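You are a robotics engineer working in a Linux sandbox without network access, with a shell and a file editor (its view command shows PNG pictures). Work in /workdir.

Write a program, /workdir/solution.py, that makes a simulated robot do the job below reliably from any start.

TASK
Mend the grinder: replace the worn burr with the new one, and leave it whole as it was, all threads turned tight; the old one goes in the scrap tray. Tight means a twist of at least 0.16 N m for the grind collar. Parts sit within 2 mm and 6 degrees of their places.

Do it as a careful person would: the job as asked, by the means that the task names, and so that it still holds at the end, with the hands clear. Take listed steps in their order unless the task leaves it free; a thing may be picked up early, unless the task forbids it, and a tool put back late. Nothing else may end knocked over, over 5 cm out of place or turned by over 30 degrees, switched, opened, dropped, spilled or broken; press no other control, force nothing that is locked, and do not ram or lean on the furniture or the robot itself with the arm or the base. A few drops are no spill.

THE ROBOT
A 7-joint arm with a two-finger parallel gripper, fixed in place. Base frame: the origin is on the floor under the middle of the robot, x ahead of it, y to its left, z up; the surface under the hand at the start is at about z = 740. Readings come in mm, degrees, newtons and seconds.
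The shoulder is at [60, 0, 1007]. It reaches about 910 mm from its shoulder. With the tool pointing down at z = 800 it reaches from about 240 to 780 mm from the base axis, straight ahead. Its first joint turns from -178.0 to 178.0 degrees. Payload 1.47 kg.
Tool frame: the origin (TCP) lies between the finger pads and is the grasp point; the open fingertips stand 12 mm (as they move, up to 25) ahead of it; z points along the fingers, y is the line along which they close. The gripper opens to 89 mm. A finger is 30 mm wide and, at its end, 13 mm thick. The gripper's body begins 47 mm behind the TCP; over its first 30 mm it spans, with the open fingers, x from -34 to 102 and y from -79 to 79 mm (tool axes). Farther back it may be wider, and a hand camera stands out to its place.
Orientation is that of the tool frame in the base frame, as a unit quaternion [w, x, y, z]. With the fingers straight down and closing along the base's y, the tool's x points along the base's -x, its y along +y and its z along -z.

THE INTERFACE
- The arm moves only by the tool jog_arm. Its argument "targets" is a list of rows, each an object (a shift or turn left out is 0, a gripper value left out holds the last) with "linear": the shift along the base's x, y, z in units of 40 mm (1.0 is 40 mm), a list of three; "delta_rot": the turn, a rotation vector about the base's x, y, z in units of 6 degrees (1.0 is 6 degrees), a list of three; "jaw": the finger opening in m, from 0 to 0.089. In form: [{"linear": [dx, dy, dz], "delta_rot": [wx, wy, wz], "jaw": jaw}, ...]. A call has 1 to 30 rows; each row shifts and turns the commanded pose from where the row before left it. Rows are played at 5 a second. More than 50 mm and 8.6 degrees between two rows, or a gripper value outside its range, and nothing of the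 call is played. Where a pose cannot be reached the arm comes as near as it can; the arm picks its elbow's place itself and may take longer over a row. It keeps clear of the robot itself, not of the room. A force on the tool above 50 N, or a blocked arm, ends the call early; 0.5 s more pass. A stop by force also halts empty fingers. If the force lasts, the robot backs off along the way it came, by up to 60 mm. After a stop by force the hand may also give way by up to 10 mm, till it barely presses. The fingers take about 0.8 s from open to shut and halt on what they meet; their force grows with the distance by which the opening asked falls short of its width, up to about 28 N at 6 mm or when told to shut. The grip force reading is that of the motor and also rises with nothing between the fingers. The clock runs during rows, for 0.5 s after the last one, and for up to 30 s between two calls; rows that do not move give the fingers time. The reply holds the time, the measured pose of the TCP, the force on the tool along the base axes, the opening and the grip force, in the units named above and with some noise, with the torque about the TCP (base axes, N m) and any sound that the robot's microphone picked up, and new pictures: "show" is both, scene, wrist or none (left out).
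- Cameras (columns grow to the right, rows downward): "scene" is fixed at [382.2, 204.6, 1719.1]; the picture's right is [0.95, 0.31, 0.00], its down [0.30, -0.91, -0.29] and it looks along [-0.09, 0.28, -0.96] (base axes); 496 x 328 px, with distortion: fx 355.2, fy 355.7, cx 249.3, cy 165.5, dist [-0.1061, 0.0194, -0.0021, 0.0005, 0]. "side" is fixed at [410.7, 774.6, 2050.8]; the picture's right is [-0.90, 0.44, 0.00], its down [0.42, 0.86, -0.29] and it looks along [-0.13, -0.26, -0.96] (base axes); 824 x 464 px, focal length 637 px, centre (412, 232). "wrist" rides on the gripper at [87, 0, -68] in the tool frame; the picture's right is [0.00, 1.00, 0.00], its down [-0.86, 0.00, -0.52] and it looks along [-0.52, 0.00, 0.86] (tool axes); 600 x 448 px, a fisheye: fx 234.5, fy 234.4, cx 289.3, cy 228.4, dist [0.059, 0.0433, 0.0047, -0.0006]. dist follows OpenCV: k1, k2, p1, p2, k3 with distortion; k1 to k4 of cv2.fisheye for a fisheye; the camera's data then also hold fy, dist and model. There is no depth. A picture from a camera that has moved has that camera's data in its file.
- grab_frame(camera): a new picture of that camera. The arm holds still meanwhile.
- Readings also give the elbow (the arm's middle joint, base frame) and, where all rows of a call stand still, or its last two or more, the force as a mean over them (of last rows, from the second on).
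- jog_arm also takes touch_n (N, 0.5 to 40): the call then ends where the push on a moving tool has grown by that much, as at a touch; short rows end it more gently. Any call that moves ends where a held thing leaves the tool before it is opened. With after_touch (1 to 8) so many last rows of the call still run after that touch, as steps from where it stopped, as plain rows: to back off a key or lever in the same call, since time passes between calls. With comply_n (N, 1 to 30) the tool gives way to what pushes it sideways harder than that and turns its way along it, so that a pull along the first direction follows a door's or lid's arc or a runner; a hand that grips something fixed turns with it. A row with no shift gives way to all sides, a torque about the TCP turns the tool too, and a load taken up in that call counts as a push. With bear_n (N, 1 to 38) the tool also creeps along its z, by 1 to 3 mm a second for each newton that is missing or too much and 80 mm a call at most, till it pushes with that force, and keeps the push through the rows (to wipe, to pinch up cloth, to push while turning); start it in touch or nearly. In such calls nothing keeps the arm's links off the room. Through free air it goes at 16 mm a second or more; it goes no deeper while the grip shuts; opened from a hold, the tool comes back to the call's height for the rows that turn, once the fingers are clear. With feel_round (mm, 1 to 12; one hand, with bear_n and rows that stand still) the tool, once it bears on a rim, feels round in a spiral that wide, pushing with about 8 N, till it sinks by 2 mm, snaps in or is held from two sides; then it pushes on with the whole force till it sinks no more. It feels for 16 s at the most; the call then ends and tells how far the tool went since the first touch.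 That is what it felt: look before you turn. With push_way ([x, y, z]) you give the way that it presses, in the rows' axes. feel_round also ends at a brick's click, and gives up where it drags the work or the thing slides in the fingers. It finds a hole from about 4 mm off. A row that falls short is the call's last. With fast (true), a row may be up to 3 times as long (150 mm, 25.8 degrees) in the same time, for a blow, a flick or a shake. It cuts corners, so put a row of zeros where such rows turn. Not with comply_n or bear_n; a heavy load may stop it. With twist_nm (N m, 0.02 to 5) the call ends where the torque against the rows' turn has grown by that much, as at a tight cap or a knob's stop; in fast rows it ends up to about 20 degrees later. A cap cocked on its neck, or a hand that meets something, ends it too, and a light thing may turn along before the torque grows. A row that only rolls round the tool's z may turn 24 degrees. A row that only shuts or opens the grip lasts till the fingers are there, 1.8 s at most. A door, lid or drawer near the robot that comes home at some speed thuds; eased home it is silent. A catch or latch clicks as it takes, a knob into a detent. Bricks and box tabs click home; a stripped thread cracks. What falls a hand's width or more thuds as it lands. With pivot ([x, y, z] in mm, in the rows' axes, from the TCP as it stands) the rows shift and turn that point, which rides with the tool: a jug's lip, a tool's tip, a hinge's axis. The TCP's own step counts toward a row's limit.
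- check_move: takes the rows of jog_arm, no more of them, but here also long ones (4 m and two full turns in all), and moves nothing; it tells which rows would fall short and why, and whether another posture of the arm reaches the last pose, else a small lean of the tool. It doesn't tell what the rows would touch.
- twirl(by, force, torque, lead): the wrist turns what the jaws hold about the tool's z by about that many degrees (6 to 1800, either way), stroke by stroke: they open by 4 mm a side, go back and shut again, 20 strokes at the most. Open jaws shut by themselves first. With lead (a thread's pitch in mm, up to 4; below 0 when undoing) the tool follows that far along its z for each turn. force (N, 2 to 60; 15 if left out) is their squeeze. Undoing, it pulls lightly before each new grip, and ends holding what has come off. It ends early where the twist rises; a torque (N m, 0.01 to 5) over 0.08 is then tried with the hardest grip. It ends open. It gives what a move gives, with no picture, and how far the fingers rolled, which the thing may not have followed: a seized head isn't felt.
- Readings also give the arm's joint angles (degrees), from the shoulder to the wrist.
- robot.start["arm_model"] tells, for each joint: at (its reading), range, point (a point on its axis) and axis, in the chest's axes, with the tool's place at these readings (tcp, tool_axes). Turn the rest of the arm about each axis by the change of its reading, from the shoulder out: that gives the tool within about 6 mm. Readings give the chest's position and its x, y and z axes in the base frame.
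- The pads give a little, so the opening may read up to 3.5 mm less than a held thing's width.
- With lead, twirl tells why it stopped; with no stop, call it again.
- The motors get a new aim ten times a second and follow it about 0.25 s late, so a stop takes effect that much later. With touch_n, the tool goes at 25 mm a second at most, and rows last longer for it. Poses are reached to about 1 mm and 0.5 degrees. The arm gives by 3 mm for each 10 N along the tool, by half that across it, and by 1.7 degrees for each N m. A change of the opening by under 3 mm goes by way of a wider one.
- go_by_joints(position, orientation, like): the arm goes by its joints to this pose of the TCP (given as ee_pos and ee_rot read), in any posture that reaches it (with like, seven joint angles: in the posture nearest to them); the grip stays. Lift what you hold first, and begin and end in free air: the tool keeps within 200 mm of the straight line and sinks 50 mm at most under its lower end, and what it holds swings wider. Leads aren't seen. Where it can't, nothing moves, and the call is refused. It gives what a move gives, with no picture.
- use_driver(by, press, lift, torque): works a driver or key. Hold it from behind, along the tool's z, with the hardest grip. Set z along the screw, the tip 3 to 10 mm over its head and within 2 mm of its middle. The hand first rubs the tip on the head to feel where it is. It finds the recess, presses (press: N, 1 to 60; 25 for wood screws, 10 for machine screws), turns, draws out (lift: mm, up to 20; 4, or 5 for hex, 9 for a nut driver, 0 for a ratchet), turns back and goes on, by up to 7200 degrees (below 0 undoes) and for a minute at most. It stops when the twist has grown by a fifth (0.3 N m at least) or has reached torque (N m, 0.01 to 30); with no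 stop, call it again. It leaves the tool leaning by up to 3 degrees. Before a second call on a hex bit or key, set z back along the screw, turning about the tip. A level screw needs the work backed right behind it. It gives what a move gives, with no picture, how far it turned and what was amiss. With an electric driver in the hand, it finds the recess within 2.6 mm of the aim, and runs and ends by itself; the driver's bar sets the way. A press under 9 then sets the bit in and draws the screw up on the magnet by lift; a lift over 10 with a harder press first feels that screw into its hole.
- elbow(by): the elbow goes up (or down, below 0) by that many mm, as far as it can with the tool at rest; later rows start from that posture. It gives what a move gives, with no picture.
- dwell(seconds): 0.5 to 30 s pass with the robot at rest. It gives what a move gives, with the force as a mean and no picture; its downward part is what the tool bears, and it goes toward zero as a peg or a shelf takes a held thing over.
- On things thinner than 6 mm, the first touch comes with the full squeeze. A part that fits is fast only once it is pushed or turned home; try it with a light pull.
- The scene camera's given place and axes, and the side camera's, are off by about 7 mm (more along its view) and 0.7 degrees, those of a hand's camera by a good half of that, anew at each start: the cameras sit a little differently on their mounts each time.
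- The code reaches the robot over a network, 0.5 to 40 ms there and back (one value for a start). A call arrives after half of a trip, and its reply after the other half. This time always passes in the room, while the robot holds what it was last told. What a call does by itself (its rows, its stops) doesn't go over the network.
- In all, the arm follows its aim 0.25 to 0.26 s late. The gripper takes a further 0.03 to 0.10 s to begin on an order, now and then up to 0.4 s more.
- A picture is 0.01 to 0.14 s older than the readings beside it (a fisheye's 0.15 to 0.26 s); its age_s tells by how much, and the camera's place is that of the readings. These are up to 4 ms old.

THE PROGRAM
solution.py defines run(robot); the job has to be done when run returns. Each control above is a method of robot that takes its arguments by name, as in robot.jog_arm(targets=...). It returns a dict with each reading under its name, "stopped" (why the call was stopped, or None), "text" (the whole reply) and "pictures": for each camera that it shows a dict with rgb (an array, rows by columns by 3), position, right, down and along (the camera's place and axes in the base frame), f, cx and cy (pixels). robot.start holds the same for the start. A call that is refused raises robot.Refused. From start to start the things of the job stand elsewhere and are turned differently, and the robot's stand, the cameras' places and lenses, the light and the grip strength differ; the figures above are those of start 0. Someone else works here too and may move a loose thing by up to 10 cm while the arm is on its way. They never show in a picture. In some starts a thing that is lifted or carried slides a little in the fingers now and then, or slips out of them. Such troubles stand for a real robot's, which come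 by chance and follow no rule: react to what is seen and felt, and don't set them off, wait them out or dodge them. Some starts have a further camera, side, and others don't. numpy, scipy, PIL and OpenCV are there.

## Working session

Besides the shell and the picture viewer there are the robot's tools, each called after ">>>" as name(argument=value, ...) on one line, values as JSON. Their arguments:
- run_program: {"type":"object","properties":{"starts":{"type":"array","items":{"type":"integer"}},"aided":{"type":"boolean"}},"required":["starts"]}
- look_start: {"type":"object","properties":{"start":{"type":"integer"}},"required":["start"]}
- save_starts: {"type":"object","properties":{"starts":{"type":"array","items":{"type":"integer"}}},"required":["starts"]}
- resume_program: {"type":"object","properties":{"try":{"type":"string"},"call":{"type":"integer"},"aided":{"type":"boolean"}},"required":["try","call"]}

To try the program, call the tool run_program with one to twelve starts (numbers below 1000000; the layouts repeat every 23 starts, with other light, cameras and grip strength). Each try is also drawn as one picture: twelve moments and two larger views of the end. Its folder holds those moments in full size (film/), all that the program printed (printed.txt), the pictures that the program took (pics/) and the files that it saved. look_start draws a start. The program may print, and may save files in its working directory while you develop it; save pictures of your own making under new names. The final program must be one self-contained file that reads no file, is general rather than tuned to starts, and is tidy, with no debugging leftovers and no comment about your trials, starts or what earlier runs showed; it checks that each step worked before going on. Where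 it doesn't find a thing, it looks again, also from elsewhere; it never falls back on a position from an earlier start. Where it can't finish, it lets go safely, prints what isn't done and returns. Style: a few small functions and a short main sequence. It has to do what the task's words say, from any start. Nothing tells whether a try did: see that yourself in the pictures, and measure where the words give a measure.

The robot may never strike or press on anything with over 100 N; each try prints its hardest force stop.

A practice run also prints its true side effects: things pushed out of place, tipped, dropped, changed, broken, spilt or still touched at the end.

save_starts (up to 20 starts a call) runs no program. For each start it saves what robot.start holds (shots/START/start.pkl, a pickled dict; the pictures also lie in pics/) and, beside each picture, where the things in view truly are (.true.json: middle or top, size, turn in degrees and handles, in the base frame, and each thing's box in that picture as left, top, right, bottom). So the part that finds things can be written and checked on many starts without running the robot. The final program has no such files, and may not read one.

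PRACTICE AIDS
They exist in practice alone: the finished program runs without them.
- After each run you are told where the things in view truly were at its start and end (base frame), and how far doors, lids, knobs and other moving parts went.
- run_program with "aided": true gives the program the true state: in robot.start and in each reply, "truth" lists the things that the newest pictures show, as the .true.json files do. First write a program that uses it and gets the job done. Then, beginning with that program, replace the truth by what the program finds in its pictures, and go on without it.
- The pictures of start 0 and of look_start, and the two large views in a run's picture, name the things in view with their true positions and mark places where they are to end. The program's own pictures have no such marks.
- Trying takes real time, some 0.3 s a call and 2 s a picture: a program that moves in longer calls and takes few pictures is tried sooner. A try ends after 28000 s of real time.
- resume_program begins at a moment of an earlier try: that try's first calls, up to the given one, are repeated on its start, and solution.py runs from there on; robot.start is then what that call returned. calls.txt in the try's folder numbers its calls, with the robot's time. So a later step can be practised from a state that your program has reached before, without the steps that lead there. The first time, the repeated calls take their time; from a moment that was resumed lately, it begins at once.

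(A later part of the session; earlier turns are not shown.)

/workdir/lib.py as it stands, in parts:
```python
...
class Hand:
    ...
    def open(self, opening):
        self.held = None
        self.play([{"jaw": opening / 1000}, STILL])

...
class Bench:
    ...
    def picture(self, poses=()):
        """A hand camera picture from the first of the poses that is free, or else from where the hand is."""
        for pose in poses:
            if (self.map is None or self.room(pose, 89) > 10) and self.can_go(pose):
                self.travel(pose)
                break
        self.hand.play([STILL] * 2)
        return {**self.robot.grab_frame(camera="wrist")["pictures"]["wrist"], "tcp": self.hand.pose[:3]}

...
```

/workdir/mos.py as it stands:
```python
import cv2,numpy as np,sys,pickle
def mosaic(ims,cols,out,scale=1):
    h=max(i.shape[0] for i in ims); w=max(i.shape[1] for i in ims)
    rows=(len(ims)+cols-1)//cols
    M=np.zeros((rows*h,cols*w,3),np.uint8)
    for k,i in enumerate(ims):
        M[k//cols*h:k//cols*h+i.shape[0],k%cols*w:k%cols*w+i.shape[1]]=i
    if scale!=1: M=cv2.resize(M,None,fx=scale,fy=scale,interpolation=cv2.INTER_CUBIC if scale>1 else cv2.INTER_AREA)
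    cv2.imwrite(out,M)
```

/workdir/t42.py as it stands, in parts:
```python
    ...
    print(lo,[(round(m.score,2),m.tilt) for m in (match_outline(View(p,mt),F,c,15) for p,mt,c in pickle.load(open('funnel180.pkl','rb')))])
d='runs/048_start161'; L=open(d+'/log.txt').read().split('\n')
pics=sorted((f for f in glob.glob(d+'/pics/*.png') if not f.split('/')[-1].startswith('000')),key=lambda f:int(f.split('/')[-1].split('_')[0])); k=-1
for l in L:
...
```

>>> run_program(starts=[100,101,102,103,104,105,106,107,108,109,110,111], aided=true)

```text
start 100: the program ran to its end; ended at 983 s after 990 calls; force stops 0; side effects: none; picture: runs/050_start100/film.png
truly, at the start (base frame, mm): new burr middle [371.0, 290.0, 752.0], turned 36.0 degrees; bean funnel middle [220.0, 430.0, 873.0], turned 0.0 degrees; grind collar middle [220.0, 430.0, 837.0], turned 0.0 degrees; worn burr middle [220.0, 430.0, 828.0], turned 0.0 degrees; scrap tray top [436.0, 497.0, 744.0], turned 7.0 degrees; grinder leaflet middle [259.0, 699.0, 873.0], turned -7.0 degrees; scrap tray middle [436.0, 497.0, 754.0], turned 7.0 degrees
truly, at the end (base frame, mm): new burr middle [220.0, 430.0, 828.0], turned 0.0 degrees; burr retainer middle [221.0, 430.0, 838.0], turned 37.0 degrees; bean funnel middle [220.0, 430.0, 873.0], turned 0.0 degrees; grind collar middle [220.0, 430.0, 838.0], turned -16.0 degrees; worn burr middle [435.0, 497.0, 756.0], turned 115.0 degrees; scrap tray top [436.0, 497.0, 744.0], turned 7.0 degrees; grinder leaflet middle [259.0, 699.0, 873.0], turned -7.0 degrees; scrap tray middle [436.0, 497.0, 754.0], turned 7.0 degrees
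Trying again, as the burr retainer slipped out of the fingers.
Trying again, as the burr retainer slipped out of the fingers.
Trying again, as the worn burr slipped out of the fingers.
The grinder is mended, with its grind collar tightened to 0.29 N m.

start 101: the program ran to its end; ended at 1938 s after 1894 calls; force stops 0; side effects: none; picture: runs/050_start101/film.png
truly, at the start (base frame, mm): new burr middle [401.0, 510.0, 752.0], turned -11.0 degrees; bean funnel middle [170.0, 530.0, 873.0], turned 0.0 degrees; grind collar middle [170.0, 530.0, 837.0], turned 0.0 degrees; worn burr middle [170.0, 530.0, 828.0], turned 0.0 degrees; scrap tray top [295.0, 689.0, 744.0], turned 18.0 degrees
truly, at the end (base frame, mm): new burr middle [170.0, 530.0, 828.0], turned 0.0 degrees; burr retainer middle [170.0, 530.0, 838.0], turned 0.0 degrees; bean funnel middle [170.0, 529.0, 873.0], turned 24.0 degrees; grind collar middle [170.0, 530.0, 838.0], turned 164.0 degrees; worn burr middle [332.0, 686.0, 763.0], turned -171.0 degrees; scrap tray top [290.0, 707.0, 744.0], turned 10.0 degrees; scrap tray middle [290.0, 707.0, 754.0], turned 10.0 degrees; grinder leaflet middle [211.0, 900.0, 873.0], turned 3.0 degrees
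Trying again, as the bean funnel slipped out of the fingers.
Trying again, as the bean funnel slipped out of the fingers.
Trying again, as the worn burr slipped out of the fingers.
Trying again, as the worn burr slipped out of the fingers.
Trying again, as the hand's way is blocked or out of reach.
Trying again, as the grind collar slipped out of the fingers.
Trying again, as the grind collar slipped out of the fingers.
The grinder is mended, with its grind collar tightened to 0.27 N m.

start 102: the program ran to its end; ended at 818 s after 738 calls; force stops 0; side effects: none; picture: runs/050_start102/film.png
truly, at the start (base frame, mm): new burr middle [74.0, 591.0, 752.0], turned 105.0 degrees; bean funnel middle [170.0, 530.0, 873.0], turned 0.0 degrees; grind collar middle [170.0, 530.0, 837.0], turned 0.0 degrees; worn burr middle [170.0, 530.0, 828.0], turned 0.0 degrees; scrap tray top [324.0, 593.0, 744.0], turned -109.0 degrees
truly, at the end (base frame, mm): new burr middle [170.0, 530.0, 828.0], turned 0.0 degrees; bean funnel middle [170.0, 531.0, 873.0], turned 0.0 degrees; grind collar middle [170.0, 530.0, 838.0], turned -59.0 degrees; worn burr middle [324.0, 594.0, 756.0], turned -69.0 degrees; scrap tray top [324.0, 593.0, 744.0], turned -109.0 degrees; scrap tray middle [324.0, 593.0, 754.0], turned -109.0 degrees; grinder leaflet middle [102.0, 803.0, 873.0], turned 5.0 degrees
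Trying again, as the bean funnel slipped out of the fingers.
Trying again, as the grind collar slipped out of the fingers.
Trying again, as the burr retainer slipped out of the fingers.
Trying again, as the burr retainer slipped out of the fingers.
Trying again, as the new burr slipped out of the fingers.
Trying again, as the new burr slipped out of the fingers.
The grinder is mended, with its grind collar tightened to 0.29 N m.

start 103: the program ran to its end; ended at 625 s after 685 calls; force stops 0; side effects: none; picture: runs/050_start103/film.png
truly, at the start (base frame, mm): new burr middle [225.0, 383.0, 752.0], turned 51.0 degrees; bean funnel middle [120.0, 480.0, 873.0], turned 0.0 degrees; grind collar middle [120.0, 480.0, 837.0], turned 0.0 degrees; worn burr middle [120.0, 480.0, 828.0], turned 0.0 degrees; scrap tray top [295.0, 570.0, 744.0], turned 156.0 degrees; scrap tray middle [295.0, 570.0, 754.0], turned 156.0 degrees
truly, at the end (base frame, mm): new burr middle [225.0, 383.0, 752.0], turned 51.0 degrees; bean funnel middle [124.0, 479.0, 880.0], turned -27.0 degrees; grind collar middle [120.0, 480.0, 837.0], turned 0.0 degrees; worn burr middle [120.0, 480.0, 828.0], turned 0.0 degrees; scrap tray top [295.0, 570.0, 744.0], turned 156.0 degrees; scrap tray middle [295.0, 570.0, 754.0], turned 156.0 degrees; grinder leaflet middle [207.0, 808.0, 873.0], turned -3.0 degrees; pump barrel middle [642.0, 530.0, 825.0], turned 0.0 degrees; pump spring middle [692.0, 530.0, 770.0], turned 0.0 degrees
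Trying again, as the bean funnel slipped out of the fingers.
Trying again, as the bean funnel is not to be found.
Trying again, as the bean funnel is not to be found.
Trying again, as the bean funnel is not to be found.
Trying again, as the bean funnel is not to be found.
Stopped, as the bean funnel is not to be found. Not done: take off the bean funnel, take off the grind collar, take off the burr retainer, scrap the worn burr, find the slots for the burr, put on the new burr, put on the burr retainer, put on the grind collar, put on the bean funnel.

start 104: the program ran to its end; ended at 1668 s after 1627 calls; force stops 0; side effects: none; picture: runs/050_start104/film.png
truly, at the start (base frame, mm): new burr middle [302.0, 376.0, 752.0], turned 118.0 degrees; bean funnel middle [170.0, 480.0, 873.0], turned 0.0 degrees; grind collar middle [170.0, 480.0, 837.0], turned 0.0 degrees; worn burr middle [170.0, 480.0, 828.0], turned 0.0 degrees; scrap tray top [368.0, 534.0, 744.0], turned -5.0 degrees
truly, at the end (base frame, mm): new burr middle [170.0, 481.0, 828.0], turned -180.0 degrees; burr retainer middle [170.0, 480.0, 838.0], turned 0.0 degrees; bean funnel middle [-170.0, 458.0, 767.0], turned 54.0 degrees; grind collar middle [170.0, 480.0, 838.0], turned 5.0 degrees; worn burr middle [368.0, 534.0, 756.0], turned -17.0 degrees; scrap tray top [368.0, 534.0, 744.0], turned -5.0 degrees; scrap tray middle [368.0, 534.0, 754.0], turned -5.0 degrees; grinder leaflet middle [163.0, 805.0, 873.0], turned -1.0 degrees
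Trying again, as the new burr slipped out of the fingers.
Trying again, as the fingers missed the new burr.
Trying again, as the bean funnel slipped out of the fingers.
Trying again, as the bean funnel is not to be found.
Trying again, as the bean funnel is not to be found.
Trying again, as the bean funnel is not to be found.
Trying again, as the fingers missed the bean funnel.
Stopped, as the bean funnel is not to be found. Not done: put on the bean funnel.

start 105: the program ran to its end; ended at 816 s after 898 calls; force stops 0; side effects: burr new on the floor; picture: runs/050_start105/film.png
truly, at the start (base frame, mm): new burr middle [274.0, 521.0, 752.0], turned -167.0 degrees; bean funnel middle [220.0, 630.0, 873.0], turned 0.0 degrees; grind collar middle [220.0, 630.0, 837.0], turned 0.0 degrees; worn burr middle [220.0, 630.0, 828.0], turned 0.0 degrees; scrap tray top [402.0, 619.0, 744.0], turned 120.0 degrees
truly, at the end (base frame, mm): new burr middle [226.0, 126.0, 12.0], turned 104.0 degrees; burr retainer middle [138.0, 567.0, 745.0], turned 6.0 degrees; bean funnel middle [94.0, 649.0, 766.0], turned 75.0 degrees; grind collar middle [5.0, 684.0, 759.0], turned 26.0 degrees; worn burr middle [402.0, 619.0, 756.0], turned 38.0 degrees; scrap tray top [403.0, 619.0, 744.0], turned 120.0 degrees; scrap tray middle [403.0, 619.0, 754.0], turned 120.0 degrees; valve coil middle [-372.0, 518.0, 758.0], turned 20.0 degrees
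Trying again, as the burr retainer slipped out of the fingers.
Trying again, as the worn burr slipped out of the fingers.
Trying again, as the fingers missed the new burr.
Trying again, as the new burr slipped out of the fingers.
Trying again, as the hand's way is blocked or out of reach.
Trying again, as the place for the new burr is out of reach.
Trying again, as the place for the new burr is out of reach.
Stopped, as the place for the new burr is out of reach. Not done: put on the new burr, put on the burr retainer, put on the grind collar, put on the bean funnel.

start 106: the program ran to its end; ended at 1008 s after 910 calls; force stops 0; side effects: burr worn on the floor; burr worn was dropped, not set down; picture: runs/050_start106/film.png
truly, at the start (base frame, mm): new burr middle [3.0, 528.0, 752.0], turned -110.0 degrees; burr retainer middle [120.0, 530.0, 838.0], turned 0.0 degrees; bean funnel middle [120.0, 530.0, 873.0], turned 0.0 degrees; grind collar middle [120.0, 530.0, 837.0], turned 0.0 degrees; worn burr middle [120.0, 530.0, 828.0], turned 0.0 degrees; scrap tray top [359.0, 568.0, 744.0], turned 15.0 degrees; scrap tray middle [359.0, 568.0, 754.0], turned 15.0 degrees; pump barrel middle [642.0, 580.0, 825.0], turned 0.0 degrees
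truly, at the end (base frame, mm): new burr middle [-6.0, 621.0, 752.0], turned -109.0 degrees; burr retainer middle [-38.0, 534.0, 745.0], turned -2.0 degrees; bean funnel middle [246.0, 655.0, 766.0], turned 0.0 degrees; grind collar middle [246.0, 440.0, 759.0], turned -63.0 degrees; worn burr middle [-357.0, 178.0, 19.0], turned -5.0 degrees; grinder leaflet middle [106.0, 868.0, 873.0], turned -3.0 degrees
Trying again, as the grind collar slipped out of the fingers.
Trying again, as the burr retainer slipped out of the fingers.
Trying again, as the worn burr slipped out of the fingers.
Trying again, as the scrap tray is not to be found.
Trying again, as the scrap tray is not to be found.
Trying again, as the scrap tray is not to be found.
Trying again, as the scrap tray is not to be found.
Stopped, as the scrap tray is not to be found. Not done: scrap the worn burr, find the slots for the burr, put on the new burr, put on the burr retainer, put on the grind collar, put on the bean funnel.

start 107: the program ran to its end; ended at 1021 s after 1446 calls; force stops 0; side effects: none; picture: runs/050_start107/film.png
truly, at the start (base frame, mm): new burr middle [400.0, 575.0, 752.0], turned -135.0 degrees; bean funnel middle [70.0, 530.0, 873.0], turned 0.0 degrees; grind collar middle [70.0, 530.0, 837.0], turned 0.0 degrees; worn burr middle [70.0, 530.0, 828.0], turned 0.0 degrees; scrap tray top [249.0, 558.0, 744.0], turned 28.0 degrees
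truly, at the end (base frame, mm): new burr middle [70.0, 531.0, 828.0], turned -1.0 degrees; burr retainer middle [70.0, 531.0, 838.0], turned -4.0 degrees; bean funnel middle [70.0, 530.0, 873.0], turned 169.0 degrees; grind collar middle [70.0, 530.0, 838.0], turned 18.0 degrees; worn burr middle [248.0, 558.0, 756.0], turned -3.0 degrees; scrap tray top [249.0, 558.0, 744.0], turned 28.0 degrees; scrap tray middle [249.0, 558.0, 754.0], turned 28.0 degrees; grinder leaflet middle [110.0, 899.0, 873.0], turned 2.0 degrees
Trying again, as the bean funnel slipped out of the fingers.
Trying again, as the grind collar slipped out of the fingers.
Trying again, as the burr retainer slipped out of the fingers.
Trying again, as the new burr slipped out of the fingers.
Trying again, as the hand's way is blocked or out of reach.
The grinder is mended, with its grind collar tightened to 0.27 N m.

start 108: the program ran to its end; ended at 648 s after 623 calls; force stops 0; side effects: none; picture: runs/050_start108/film.png
truly, at the start (base frame, mm): new burr middle [250.0, 311.0, 752.0], turned 53.0 degrees; burr retainer middle [170.0, 430.0, 838.0], turned 0.0 degrees; bean funnel middle [170.0, 430.0, 873.0], turned 0.0 degrees; grind collar middle [170.0, 430.0, 837.0], turned 0.0 degrees; worn burr middle [170.0, 430.0, 828.0], turned 0.0 degrees; scrap tray top [337.0, 510.0, 744.0], turned -18.0 degrees; scrap tray middle [337.0, 510.0, 754.0], turned -18.0 degrees
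truly, at the end (base frame, mm): new burr middle [170.0, 430.0, 828.0], turned 1.0 degrees; burr retainer middle [170.0, 430.0, 838.0], turned 37.0 degrees; bean funnel middle [170.0, 429.0, 873.0], turned 0.0 degrees; grind collar middle [170.0, 430.0, 838.0], turned 1.0 degrees; worn burr middle [336.0, 510.0, 756.0], turned -14.0 degrees; scrap tray top [337.0, 510.0, 744.0], turned -18.0 degrees; scrap tray middle [337.0, 510.0, 754.0], turned -18.0 degrees; grinder leaflet middle [79.0, 736.0, 873.0], turned 3.0 degrees
Trying again, as the grind collar slipped out of the fingers.
Trying again, as the burr retainer slipped out of the fingers.
Trying again, as the burr retainer slipped out of the fingers.
The grinder is mended, with its grind collar tightened to 0.27 N m.

start 109: the program ran to its end; ended at 961 s after 885 calls; force stops 0; side effects: none; picture: runs/050_start109/film.png
truly, at the start (base frame, mm): new burr middle [84.0, 282.0, 752.0], turned -79.0 degrees; burr retainer middle [120.0, 430.0, 838.0], turned 0.0 degrees; bean funnel middle [120.0, 430.0, 873.0], turned 0.0 degrees; grind collar middle [120.0, 430.0, 837.0], turned 0.0 degrees; worn burr middle [120.0, 430.0, 828.0], turned 0.0 degrees; scrap tray top [283.0, 485.0, 744.0], turned -14.0 degrees; scrap tray middle [283.0, 485.0, 754.0], turned -14.0 degrees
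truly, at the end (base frame, mm): new burr middle [120.0, 430.0, 828.0], turned 0.0 degrees; bean funnel middle [120.0, 430.0, 873.0], turned -122.0 degrees; grind collar middle [120.0, 430.0, 838.0], turned 3.0 degrees; worn burr middle [282.0, 485.0, 756.0], turned -17.0 degrees; scrap tray top [283.0, 485.0, 744.0], turned -14.0 degrees; scrap tray middle [283.0, 485.0, 754.0], turned -14.0 degrees; grinder leaflet middle [185.0, 790.0, 873.0], turned 2.0 degrees
Trying again, as the worn burr slipped out of the fingers.
Trying again, as the bean funnel slipped out of the fingers.
Trying again, as the bean funnel slipped out of the fingers.
The grinder is mended, with its grind collar tightened to 0.30 N m.

start 110: the program ran to its end; ended at 748 s after 703 calls; force stops 0; side effects: none; picture: runs/050_start110/film.png
truly, at the start (base frame, mm): new burr middle [396.0, 640.0, 752.0], turned -17.0 degrees; bean funnel middle [220.0, 580.0, 873.0], turned 0.0 degrees; grind collar middle [220.0, 580.0, 837.0], turned 0.0 degrees; worn burr middle [220.0, 580.0, 828.0], turned 0.0 degrees; scrap tray top [250.0, 462.0, 744.0], turned -83.0 degrees; scrap tray middle [250.0, 462.0, 754.0], turned -83.0 degrees
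truly, at the end (base frame, mm): new burr middle [220.0, 580.0, 828.0], turned 0.0 degrees; burr retainer middle [220.0, 580.0, 838.0], turned -1.0 degrees; bean funnel middle [221.0, 579.0, 873.0], turned 50.0 degrees; grind collar middle [220.0, 580.0, 838.0], turned -16.0 degrees; worn burr middle [250.0, 461.0, 756.0], turned -51.0 degrees; scrap tray top [250.0, 462.0, 744.0], turned -83.0 degrees; scrap tray middle [250.0, 462.0, 754.0], turned -83.0 degrees; grinder leaflet middle [334.0, 882.0, 873.0], turned 17.0 degrees
Trying again, as the bean funnel slipped out of the fingers.
Trying again, as the grind collar slipped out of the fingers.
The grinder is mended, with its grind collar tightened to 0.30 N m.

start 111: the program ran to its end; ended at 632 s after 585 calls; force stops 0; side effects: none; picture: runs/050_start111/film.png
truly, at the start (base frame, mm): new burr middle [364.0, 418.0, 752.0], turned 13.0 degrees; bean funnel middle [220.0, 480.0, 873.0], turned 0.0 degrees; grind collar middle [220.0, 480.0, 837.0], turned 0.0 degrees; worn burr middle [220.0, 480.0, 828.0], turned 0.0 degrees; scrap tray top [390.0, 646.0, 744.0], turned -10.0 degrees
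truly, at the end (base frame, mm): new burr middle [220.0, 480.0, 828.0], turned 1.0 degrees; burr retainer middle [220.0, 481.0, 838.0], turned 1.0 degrees; bean funnel middle [220.0, 480.0, 873.0], turned 1.0 degrees; grind collar middle [220.0, 480.0, 838.0], turned 32.0 degrees; worn burr middle [391.0, 647.0, 756.0], turned 8.0 degrees; scrap tray top [390.0, 646.0, 744.0], turned -10.0 degrees; scrap tray middle [390.0, 646.0, 754.0], turned -10.0 degrees; grinder leaflet middle [247.0, 838.0, 873.0], turned -1.0 degrees
Trying again, as the grind collar slipped out of the fingers.
The grinder is mended, with its grind collar tightened to 0.29 N m.
```

```bash
cd /workdir && cat src/head.py src/vision.py src/motion.py src/job.py > solution.py; python3 rep.py 050 | sed -E 's/ (sv|notbare@|thud@)[0-9]+//g; s/ ax\[[^]]*\]//; s/slipped out of fingers/slip/' | cut -c1-260
```

```text
050_start100 calls 990 
     !!223 put_down  : burr retainer slip nocross@304 nocross@387 tumbled burr retainer 0.87 [ 84.7 404.  745.5] 180 0 true [85.0, 404.0, 745.0] 180@562 
     !!584 set_upright burr retainer : burr retainer slip 
     !!691 look_at_tray  : worn burr slip twist 0.29 | The grinder is mended, with it
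050_start101 calls 1894 
     !!95 put_down  : bean funnel slip nocross@193 tumbled bean funnel 0.94 [ 47.3 522.3 766. ] 180 0 true [47.0, 523.0, 766.0] 180@258 
     !!285 tip_over bean funnel : bean funnel slip tumbled bean funnel 0.87 [347.1 429.6 767.5] 90 20 true [346.0, 430.0, 767.0] 90@430 
     !!611 look_at_tray  : worn burr slip 
     !!654 put_down  : worn burr slip reach@658 tumbled worn burr 0.80 [331.  684.6 758.5] 90 100 true [331.0, 685.0, 763.0] 90@793 err burr[ -0.   -0.4 -25. ]@801 reach@804 
     !!804 look_at_tray  : hand's way is blocked or out of reach tumbled worn burr 0.83 [330.7 685.  758.5] 90 100 true [331.0, 685.0, 763.0] 90@938 err burr[ -0.3   0.  -25. ]@950 
     !!1070 insert  : grind collar slip tumbled grind collar 0.80 [260.8 598.5 768.3] 90 130 true [260.0, 599.0, 769.0] 90@1229 tumbled grind collar 0.82 [315.3 457.9 768.3] 90 30 true [315.0, 458.0, 768.0] 90@1382 tumbled grind collar 0.94 [ 45.2 422.9 759.5]
     !!1539 set_upright grind collar : grind collar slip tumbled grind collar 0.94 [ 44.3 454.2 759.5] 180 0 true [44.0, 455.0, 759.0] 180@1696 twist 0.27 | The grinder is mended, with it
050_start102 calls 738 
     !!75 put_down  : bean funnel slip 
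     !!164 put_down  : grind collar slip 
     !!221 put_down  : burr retainer slip tumbled burr retainer 0.91 [-116.7  636.   762.5] 90 90 true [-117.0, 636.0, 763.0] 90@363 
     !!388 set_upright burr retainer : burr retainer slip 
     !!491 insert  : new burr slip 
     !!512 lift new burr : new burr slip twist 0.29 | The grinder is mended, with it
050_start103 calls 685 
     !!78 put_down  : bean funnel slip 
     !!199 find_tumbled bean funnel : bean funnel is not to be found 
     !!322 find_tumbled bean funnel : bean funnel is not to be found 
     !!444 find_tumbled bean funnel : bean funnel is not to be found 
     !!563 find_tumbled bean funnel : bean funnel is not to be found 
     !!682 find_tumbled bean funnel : bean funnel is not to be found | Stopped, as the bean funnel is
050_start104 calls 1627 
     !!274 insert  : new burr slip tumbled new burr 0.60 [378.9 363.7 758.5] 90 110 true [384.0, 366.0, 759.0] 90@412 tumbled new burr 0.65 [  7.5 389.4 752. ] 180 0 true [8.0, 390.0, 752.0] 180@571 
     !!582 lift new burr : fingers missed new burr tumbled new burr 0.66 [ 70.  354.6 752. ] 180 0 true [70.0, 355.0, 752.0] 180@701 twist 0.27 
     !!927 insert  : bean funnel slip 
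     !!1075 find_tumbled bean funnel : bean funnel is not to be found 
     !!1210 find_tumbled bean funnel : bean funnel is not to be found 
     !!1358 find_tumbled bean funnel : bean funnel is not to be found err funnel[340.1  21.9  94. ]@1476 
     !!1484 lift bean funnel : fingers missed bean funnel 
     !!1624 find_tumbled bean funnel : bean funnel is not to be found | Stopped, as the bean funnel is
050_start105 calls 898 
     !!186 put_down  : burr retainer slip 
     !!242 look_at_tray  : worn burr slip 
     !!309 lift new burr : fingers missed new burr 
     !!333 insert  : new burr slip reach@431 
     !!431 find_tumbled new burr : hand's way is blocked or out of reach tumbled new burr 0.62 [174.3 738.2 758.5] 90 0 true [226.0, 126.0, 12.0] 0@552 
     !!573 set_upright new burr : place for new burr is out of reach tumbled new burr 0.67 [174.7 737.1 758.5] 90 0 true [226.0, 126.0, 12.0] 0@703 
     !!724 set_upright new burr : place for new burr is out of reach tumbled new burr 0.67 [174.2 737.7 758.5] 90 0 true [226.0, 126.0, 12.0] 0@874 
     !!895 set_upright new burr : place for new burr is out of reach | Stopped, as the place for the 
050_start106 calls 910 nocross@51 
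     !!161 put_down  : grind collar slip 
     !!346 put_down  : burr retainer slip 
     !!416 put_down  : worn burr slip tumbled worn burr 0.77 [311.5 607.6 758.5] 90 100 true [311.0, 607.0, 763.0] 90@556 err burr[  0.5   0.6 -25. ]@562 
     !!603 look_at_tray  : scrap tray is not to be found 
     !!613 free_place worn burr : there is no free place for worn burr thud, thud, thud, 
     !!682 look_at_tray  : scrap tray is not to be found 
     !!757 look_at_tray  : scrap tray is not to be found 
     !!832 look_at_tray  : scrap tray is not to be found 
     !!907 look_at_tray  : scrap tray is not to be found | Stopped, as the scrap tray is 
050_start107 calls 1446 nocross@63 
     !!144 put_down  : bean funnel slip tumbled bean funnel 0.86 [-72.3 535.1 766. ] 180 0 true [-72.0, 535.0, 766.0] 180@308 reach@337 
     !!419 put_down  : grind collar slip 
     !!480 put_down  : burr retainer slip 
     !!589 insert  : new burr slip reach@591 reach@592 reach@593 reach@641 
     !!641 insert  : hand's way is blocked or out of reach 
     !!1058 free_place new burr : there is no free place for new burr reach@1062 tumbled new burr 0.77 [320.6 632.2 752. ] 180 0 true [321.0, 633.0, 752.0] 180@1178 twist 0.27 | The grinder is mended, with it
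050_start108 calls 623 
     !!156 put_down  : grind collar slip 
     !!217 put_down  : burr retainer slip 
     !!313 put_down  : burr retainer slip blocked burr 9.0@408 twist 0.27 | The grinder is mended, with it
050_start109 calls 885 
     !!237 lift worn burr : worn burr slip twist 0.3 
     !!476 insert  : bean funnel slip nocross@543 nocross@555 nocross@601 nocross@613 tumbled bean funnel 0.91 [ 30.2 468.9 766. ] 180 0 true [30.0, 469.0, 768.0] 175@674 
     !!757 insert  : bean funnel slip | The grinder is mended, with it
050_start110 calls 703 
     !!115 put_down  : bean funnel slip 
     !!202 put_down  : grind collar slip twist 0.3 blocked funnel 6.7@678 | The grinder is mended, with it
050_start111 calls 585 
     !!358 insert  : grind collar slip nocross@382 twist 0.29 | The grinder is mended, with it
```

```bash
cd /workdir && f=runs/050_start106/log.txt; awk '/^#55[6-9] /,/^#616 /' $f | grep -vE "check_move|grab_frame|would fall|is_bare" | sed -E 's/ j7=[^ ]+//; s/ T=\[[^]]*\]//; s/ t=[0-9.]+//' | cut -c1-150 | awk 'NR<=22 || NR>=44'; cat > pic.py <<'E'
"""python3 pic.py RUN out call call ... : the pictures of those logged calls"""
import sys,glob,cv2
from mos import mosaic
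d='runs/'+sys.argv[1]
pics=sorted((f for f in glob.glob(d+'/pics/*.png') if not f.split('/')[-1].startswith('000')),key=lambda f:int(f.split('/')[-1].split('_')[0]))
calls=[int(l.split()[0][1:]) for l in open(d+'/log.txt') if l.startswith('#') and 'grab_frame' in l]
ims=[]
for c in map(int,sys.argv[3:]):
    k=min(range(len(calls)),key=lambda k:abs(calls[k]-c)); i=cv2.imread(pics[k])[:400,40:560].copy(); cv2.putText(i,str(calls[k]),(10,30),0,1,(0,255,255),2); ims.append(i)
mosaic(ims,min(3,len(ims)),sys.argv[2],0.85)
E
python3 pic.py 050_start106 v/p.png 552 573 578
```

```text
   .. match_outline worn burr [-12.8 565.5 758.5] 4 -> 0.05 [-11.2 568.1 758.5] 90 140
== tumbled worn burr 0.77 [311.5 607.6 758.5] 90 100 true [311.0, 607.0, 763.0] 90
#559 jog_arm n=2  p=[-13.1, 567.1, 939.8] a=[-130.1, -0.1, -0.0] F=[0.14, -0.08, 0.06] w=56.4 
#560 jog_arm n=12  p=[310.0, 608.0, 879.6] a=[-170.1, 0.0, 0.0] F=[-0.6, -0.2, 0.0] w=56.4 
#561 jog_arm n=2  p=[310.1, 608.4, 844.8] a=[-170.1, 0.1, 0.0] F=[0.0, -0.1, 0.2] w=56.4 
#562 jog_arm n=1 {'touch_n': 6} p=[309.9, 608.4, 815.0] a=[-170.1, 0.1, 0.0] F=[-0.1, -0.1, -0.1] w=56.4 
== found worn burr [311.5 607.6 764. ] err (array([  0.5,   0.6, -25. ]), 'yaw', 11.0, 'tilt', 90, 'call', 556) facing -6.3 pose [-170.    0.]
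>> lift worn burr 
#563 jog_arm n=9 {'touch_n': 6} p=[310.8, 609.0, 772.7] a=[-170.1, 0.1, 0.0] F=[0.2, 0.1, 0.0] w=56.4 
#564 jog_arm n=1  p=[311.4, 608.0, 771.1] a=[-170.1, 0.1, 0.0] F=[-0.7, 1.0, -0.2] w=56.4 
#565 jog_arm n=3  p=[310.6, 607.6, 771.2] a=[-170.1, 0.1, 0.0] F=[0.24, 0.09, 0.75] w=27.0 
#566 jog_arm n=6 {'touch_n': 15} p=[309.4, 607.8, 794.0] a=[-170.1, 0.0, -0.1] F=[0.4, -0.2, -2.5] w=27.0 
>> look_at_tray  worn burr
#568 jog_arm n=4  p=[308.8, 608.0, 901.8] a=[-170.1, -0.1, -0.0] F=[0.0, -0.9, -2.1] w=27.0 
#569 jog_arm n=7  p=[309.2, 503.5, 902.5] a=[-116.2, 0.0, 0.2] F=[-0.6, 0.2, -2.1] w=27.0 
#570 jog_arm n=2  p=[309.7, 503.0, 901.9] a=[-116.4, -0.1, 0.2] F=[-0.1, 0.23, -2.27] w=27.0 
#573 jog_arm n=4  p=[345.6, 395.2, 901.8] a=[-125.7, -0.2, -0.1] F=[0.0, 0.1, -2.6] w=27.0 
#574 jog_arm n=2  p=[345.9, 396.1, 901.9] a=[-125.7, -0.2, -0.1] F=[0.06, -0.06, -2.04] w=27.0 
#577 jog_arm n=4  p=[360.1, 282.7, 900.5] a=[-136.2, -0.1, -0.0] F=[-0.3, 0.0, -1.9] w=27.0 
#578 jog_arm n=2  p=[360.4, 282.6, 900.5] a=[-136.3, -0.1, -0.1] F=[-0.24, 0.35, -1.98] w=27.0 
>> survey  worn burr
#581 jog_arm n=13  p=[119.5, 530.8, 1047.1] a=[153.8, -0.0, -0.1] F=[-0.2, -0.3, -2.4] w=27.0 
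      | heard: thud, thud, thud, thud
#615 jog_arm n=4  p=[-63.2, 305.7, 932.4] a=[-67.8, 0.0, 0.0] F=[0.2, 0.7, 0.8] w=56.4 
#616 jog_arm n=2 {'touch_n': 15} p=[-64.2, 305.8, 948.1] a=[-67.8, 0.0, 0.0] F=[0.3, 0.4, -0.6] w=56.4 
```

View /workdir/v/p.png

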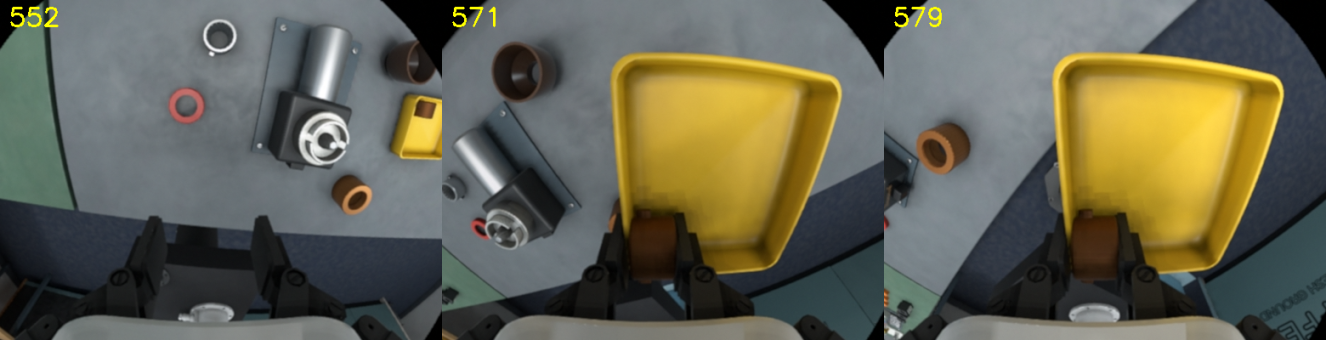

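```bash
cd /workdir && f=runs/050_start101/log.txt; grep -n "HARNESS" $f | cut -c1-80; awk '/^#65[2-9] /,/^#660 /' $f | grep -vE "check_move|grab_frame|would fall|is_bare" | sed -E 's/ j7=[^ ]+//; s/ T=\[[^]]*\]//; s/ t=[0-9.]+//' | cut -c1-170; echo ...;  awk '/^#80[1-9] /,/^#812 /' $f | grep -vE "grab_frame|would fall|is_bare" | sed -E 's/ j7=[^ ]+//; s/ T=\[[^]]*\]//; s/ t=[0-9.]+//' | cut -c1-190; echo ...; awk '/^#950 /,/^#965 /' $f | grep -E ">>|==" | cut -c1-100;  python3 - <<'E'
import json
last={}
for l in open('/workdir/runs/050_start101/truth.jsonl'):
    d=json.loads(l)
    for t in d['truth']:
        if t['name'] in('worn burr','scrap tray') and 'centre' in t:
            k=(t['centre'],t.get('tilt'))
            if k!=last.get(t['name']): print(d['call'],t['name'],k)
            last[t['name']]=k
E
```

```text
120:== HARNESS drop bean funnel 1 8
817:== HARNESS drop worn burr 1 5
885:== HARNESS drop worn burr 1 3
== HARNESS drop worn burr 1 3
#654 jog_arm n=8  p=[291.8, 695.2, 902.7] a=[-108.4, 8.1, 0.0] F=[0.09, 0.01, -0.03] w=0.0 
      | heard: thud
!! TROUBLE in put_down  : the worn burr slipped out of the fingers
>> let_go  worn burr
>> release  worn burr
#655 jog_arm n=2  p=[291.9, 695.2, 902.7] a=[-108.4, 8.1, 0.0] F=[-0.06, 0.12, -0.21] w=57.2 
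#656 jog_arm n=4  p=[291.4, 695.6, 932.7] a=[-108.4, 8.1, 0.0] F=[0.8, -0.4, -0.2] w=57.2 
#657 jog_arm n=1 {'touch_n': 15} p=[291.3, 695.7, 938.1] a=[-108.4, 8.1, 0.0] F=[-0.1, 0.7, -0.6] w=57.2 
#658 jog_arm n=2  p=[291.8, 695.4, 940.0] a=[-108.5, 7.4, -0.2] F=[0.1, 0.1, 0.1] w=57.2 
      | out of reach, approached as far as the arm can: row 1 (row 1: the arm is stretched; short by 0.0 mm and 3.0 degrees)
>> scrap_worn_burr  
>> look_at_tray  
#660 jog_arm n=3  p=[262.9, 613.6, 937.4] a=[-108.4, -0.1, 0.1] F=[-0.1, 0.1, 0.3] w=57.2 
...
#801 jog_arm n=1 {'touch_n': 6} p=[328.8, 683.8, 817.3] a=[-170.1, 7.9, -0.0] F=[-0.4, 0.2, -0.9] w=57.2 
== found worn burr [331.  684.6 764. ] err (array([ -0. ,  -0.4, -25. ]), 'yaw', -171.0, 'tilt', 90, 'call', 793) facing -36.6 pose [-170.    8.]
>> look_at_tray  
#802 check_move n=2 
#803 jog_arm n=3  p=[327.4, 681.4, 878.7] a=[-170.1, 7.9, -0.0] F=[0.4, 0.2, -0.3] w=57.2 
#804 jog_arm n=8  p=[312.4, 668.7, 880.8] a=[-154.2, 5.9, -0.1] F=[0.3, -0.4, 0.5] w=57.2 
      | out of reach, approached as far as the arm can: row 3 (row 3: joint 4 at its end (1 is at the shoulder); short by 12.0 mm and 8.0 degrees)
!! TROUBLE in look_at_tray  : the hand's way is blocked or out of reach
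>> let_go  
#805 jog_arm n=2  p=[312.4, 668.6, 880.4] a=[-154.2, 5.9, -0.1] F=[-0.31, 0.14, -0.35] w=69.3 
#806 jog_arm n=1 {'touch_n': 15} p=[312.4, 668.6, 880.3] a=[-154.2, 5.9, -0.1] F=[0.33, -0.03, 0.09] w=69.3 
#807 jog_arm n=1  p=[310.7, 666.6, 877.6] a=[-154.1, -0.1, 0.4] F=[0.2, 0.3, -0.4] w=69.3 
>> scrap_worn_burr  
>> look_at_tray  
#808 check_move n=2 
#809 jog_arm n=6  p=[262.5, 619.1, 880.9] a=[-108.0, 0.0, 0.2] F=[-0.2, -0.4, 0.0] w=69.3 
#810 jog_arm n=2  p=[262.7, 619.4, 881.2] a=[-108.2, 0.0, 0.2] F=[0.09, 0.11, 0.33] w=69.3 
== tray [289.7 706.  768. ] True
>> find worn burr 
#812 check_move n=2 
...
== found worn burr [330.7 685.  764. ] err (array([ -0.3,   0. , -25. ]), 'yaw', -171.0, 'tilt', 90,
>> look_at_tray  
== tray [289.7 705.9 768. ] True
>> find_slots  
== slots -0.030749122946995312
>> put_on new burr 
>> find new burr 
0 worn burr ([170.0, 530.0, 828.0], 0)
4 scrap tray ([295.0, 689.0, 754.0], 0)
619 worn burr ([300.0, 607.0, 752.0], 0)
619 scrap tray ([292.0, 697.0, 754.0], 0)
644 worn burr ([264.0, 614.0, 874.0], 0)
662 worn burr ([331.0, 685.0, 763.0], 90)
662 scrap tray ([289.0, 706.0, 754.0], 0)
1079 worn burr ([332.0, 686.0, 763.0], 90)
1079 scrap tray ([290.0, 707.0, 754.0], 0)
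```

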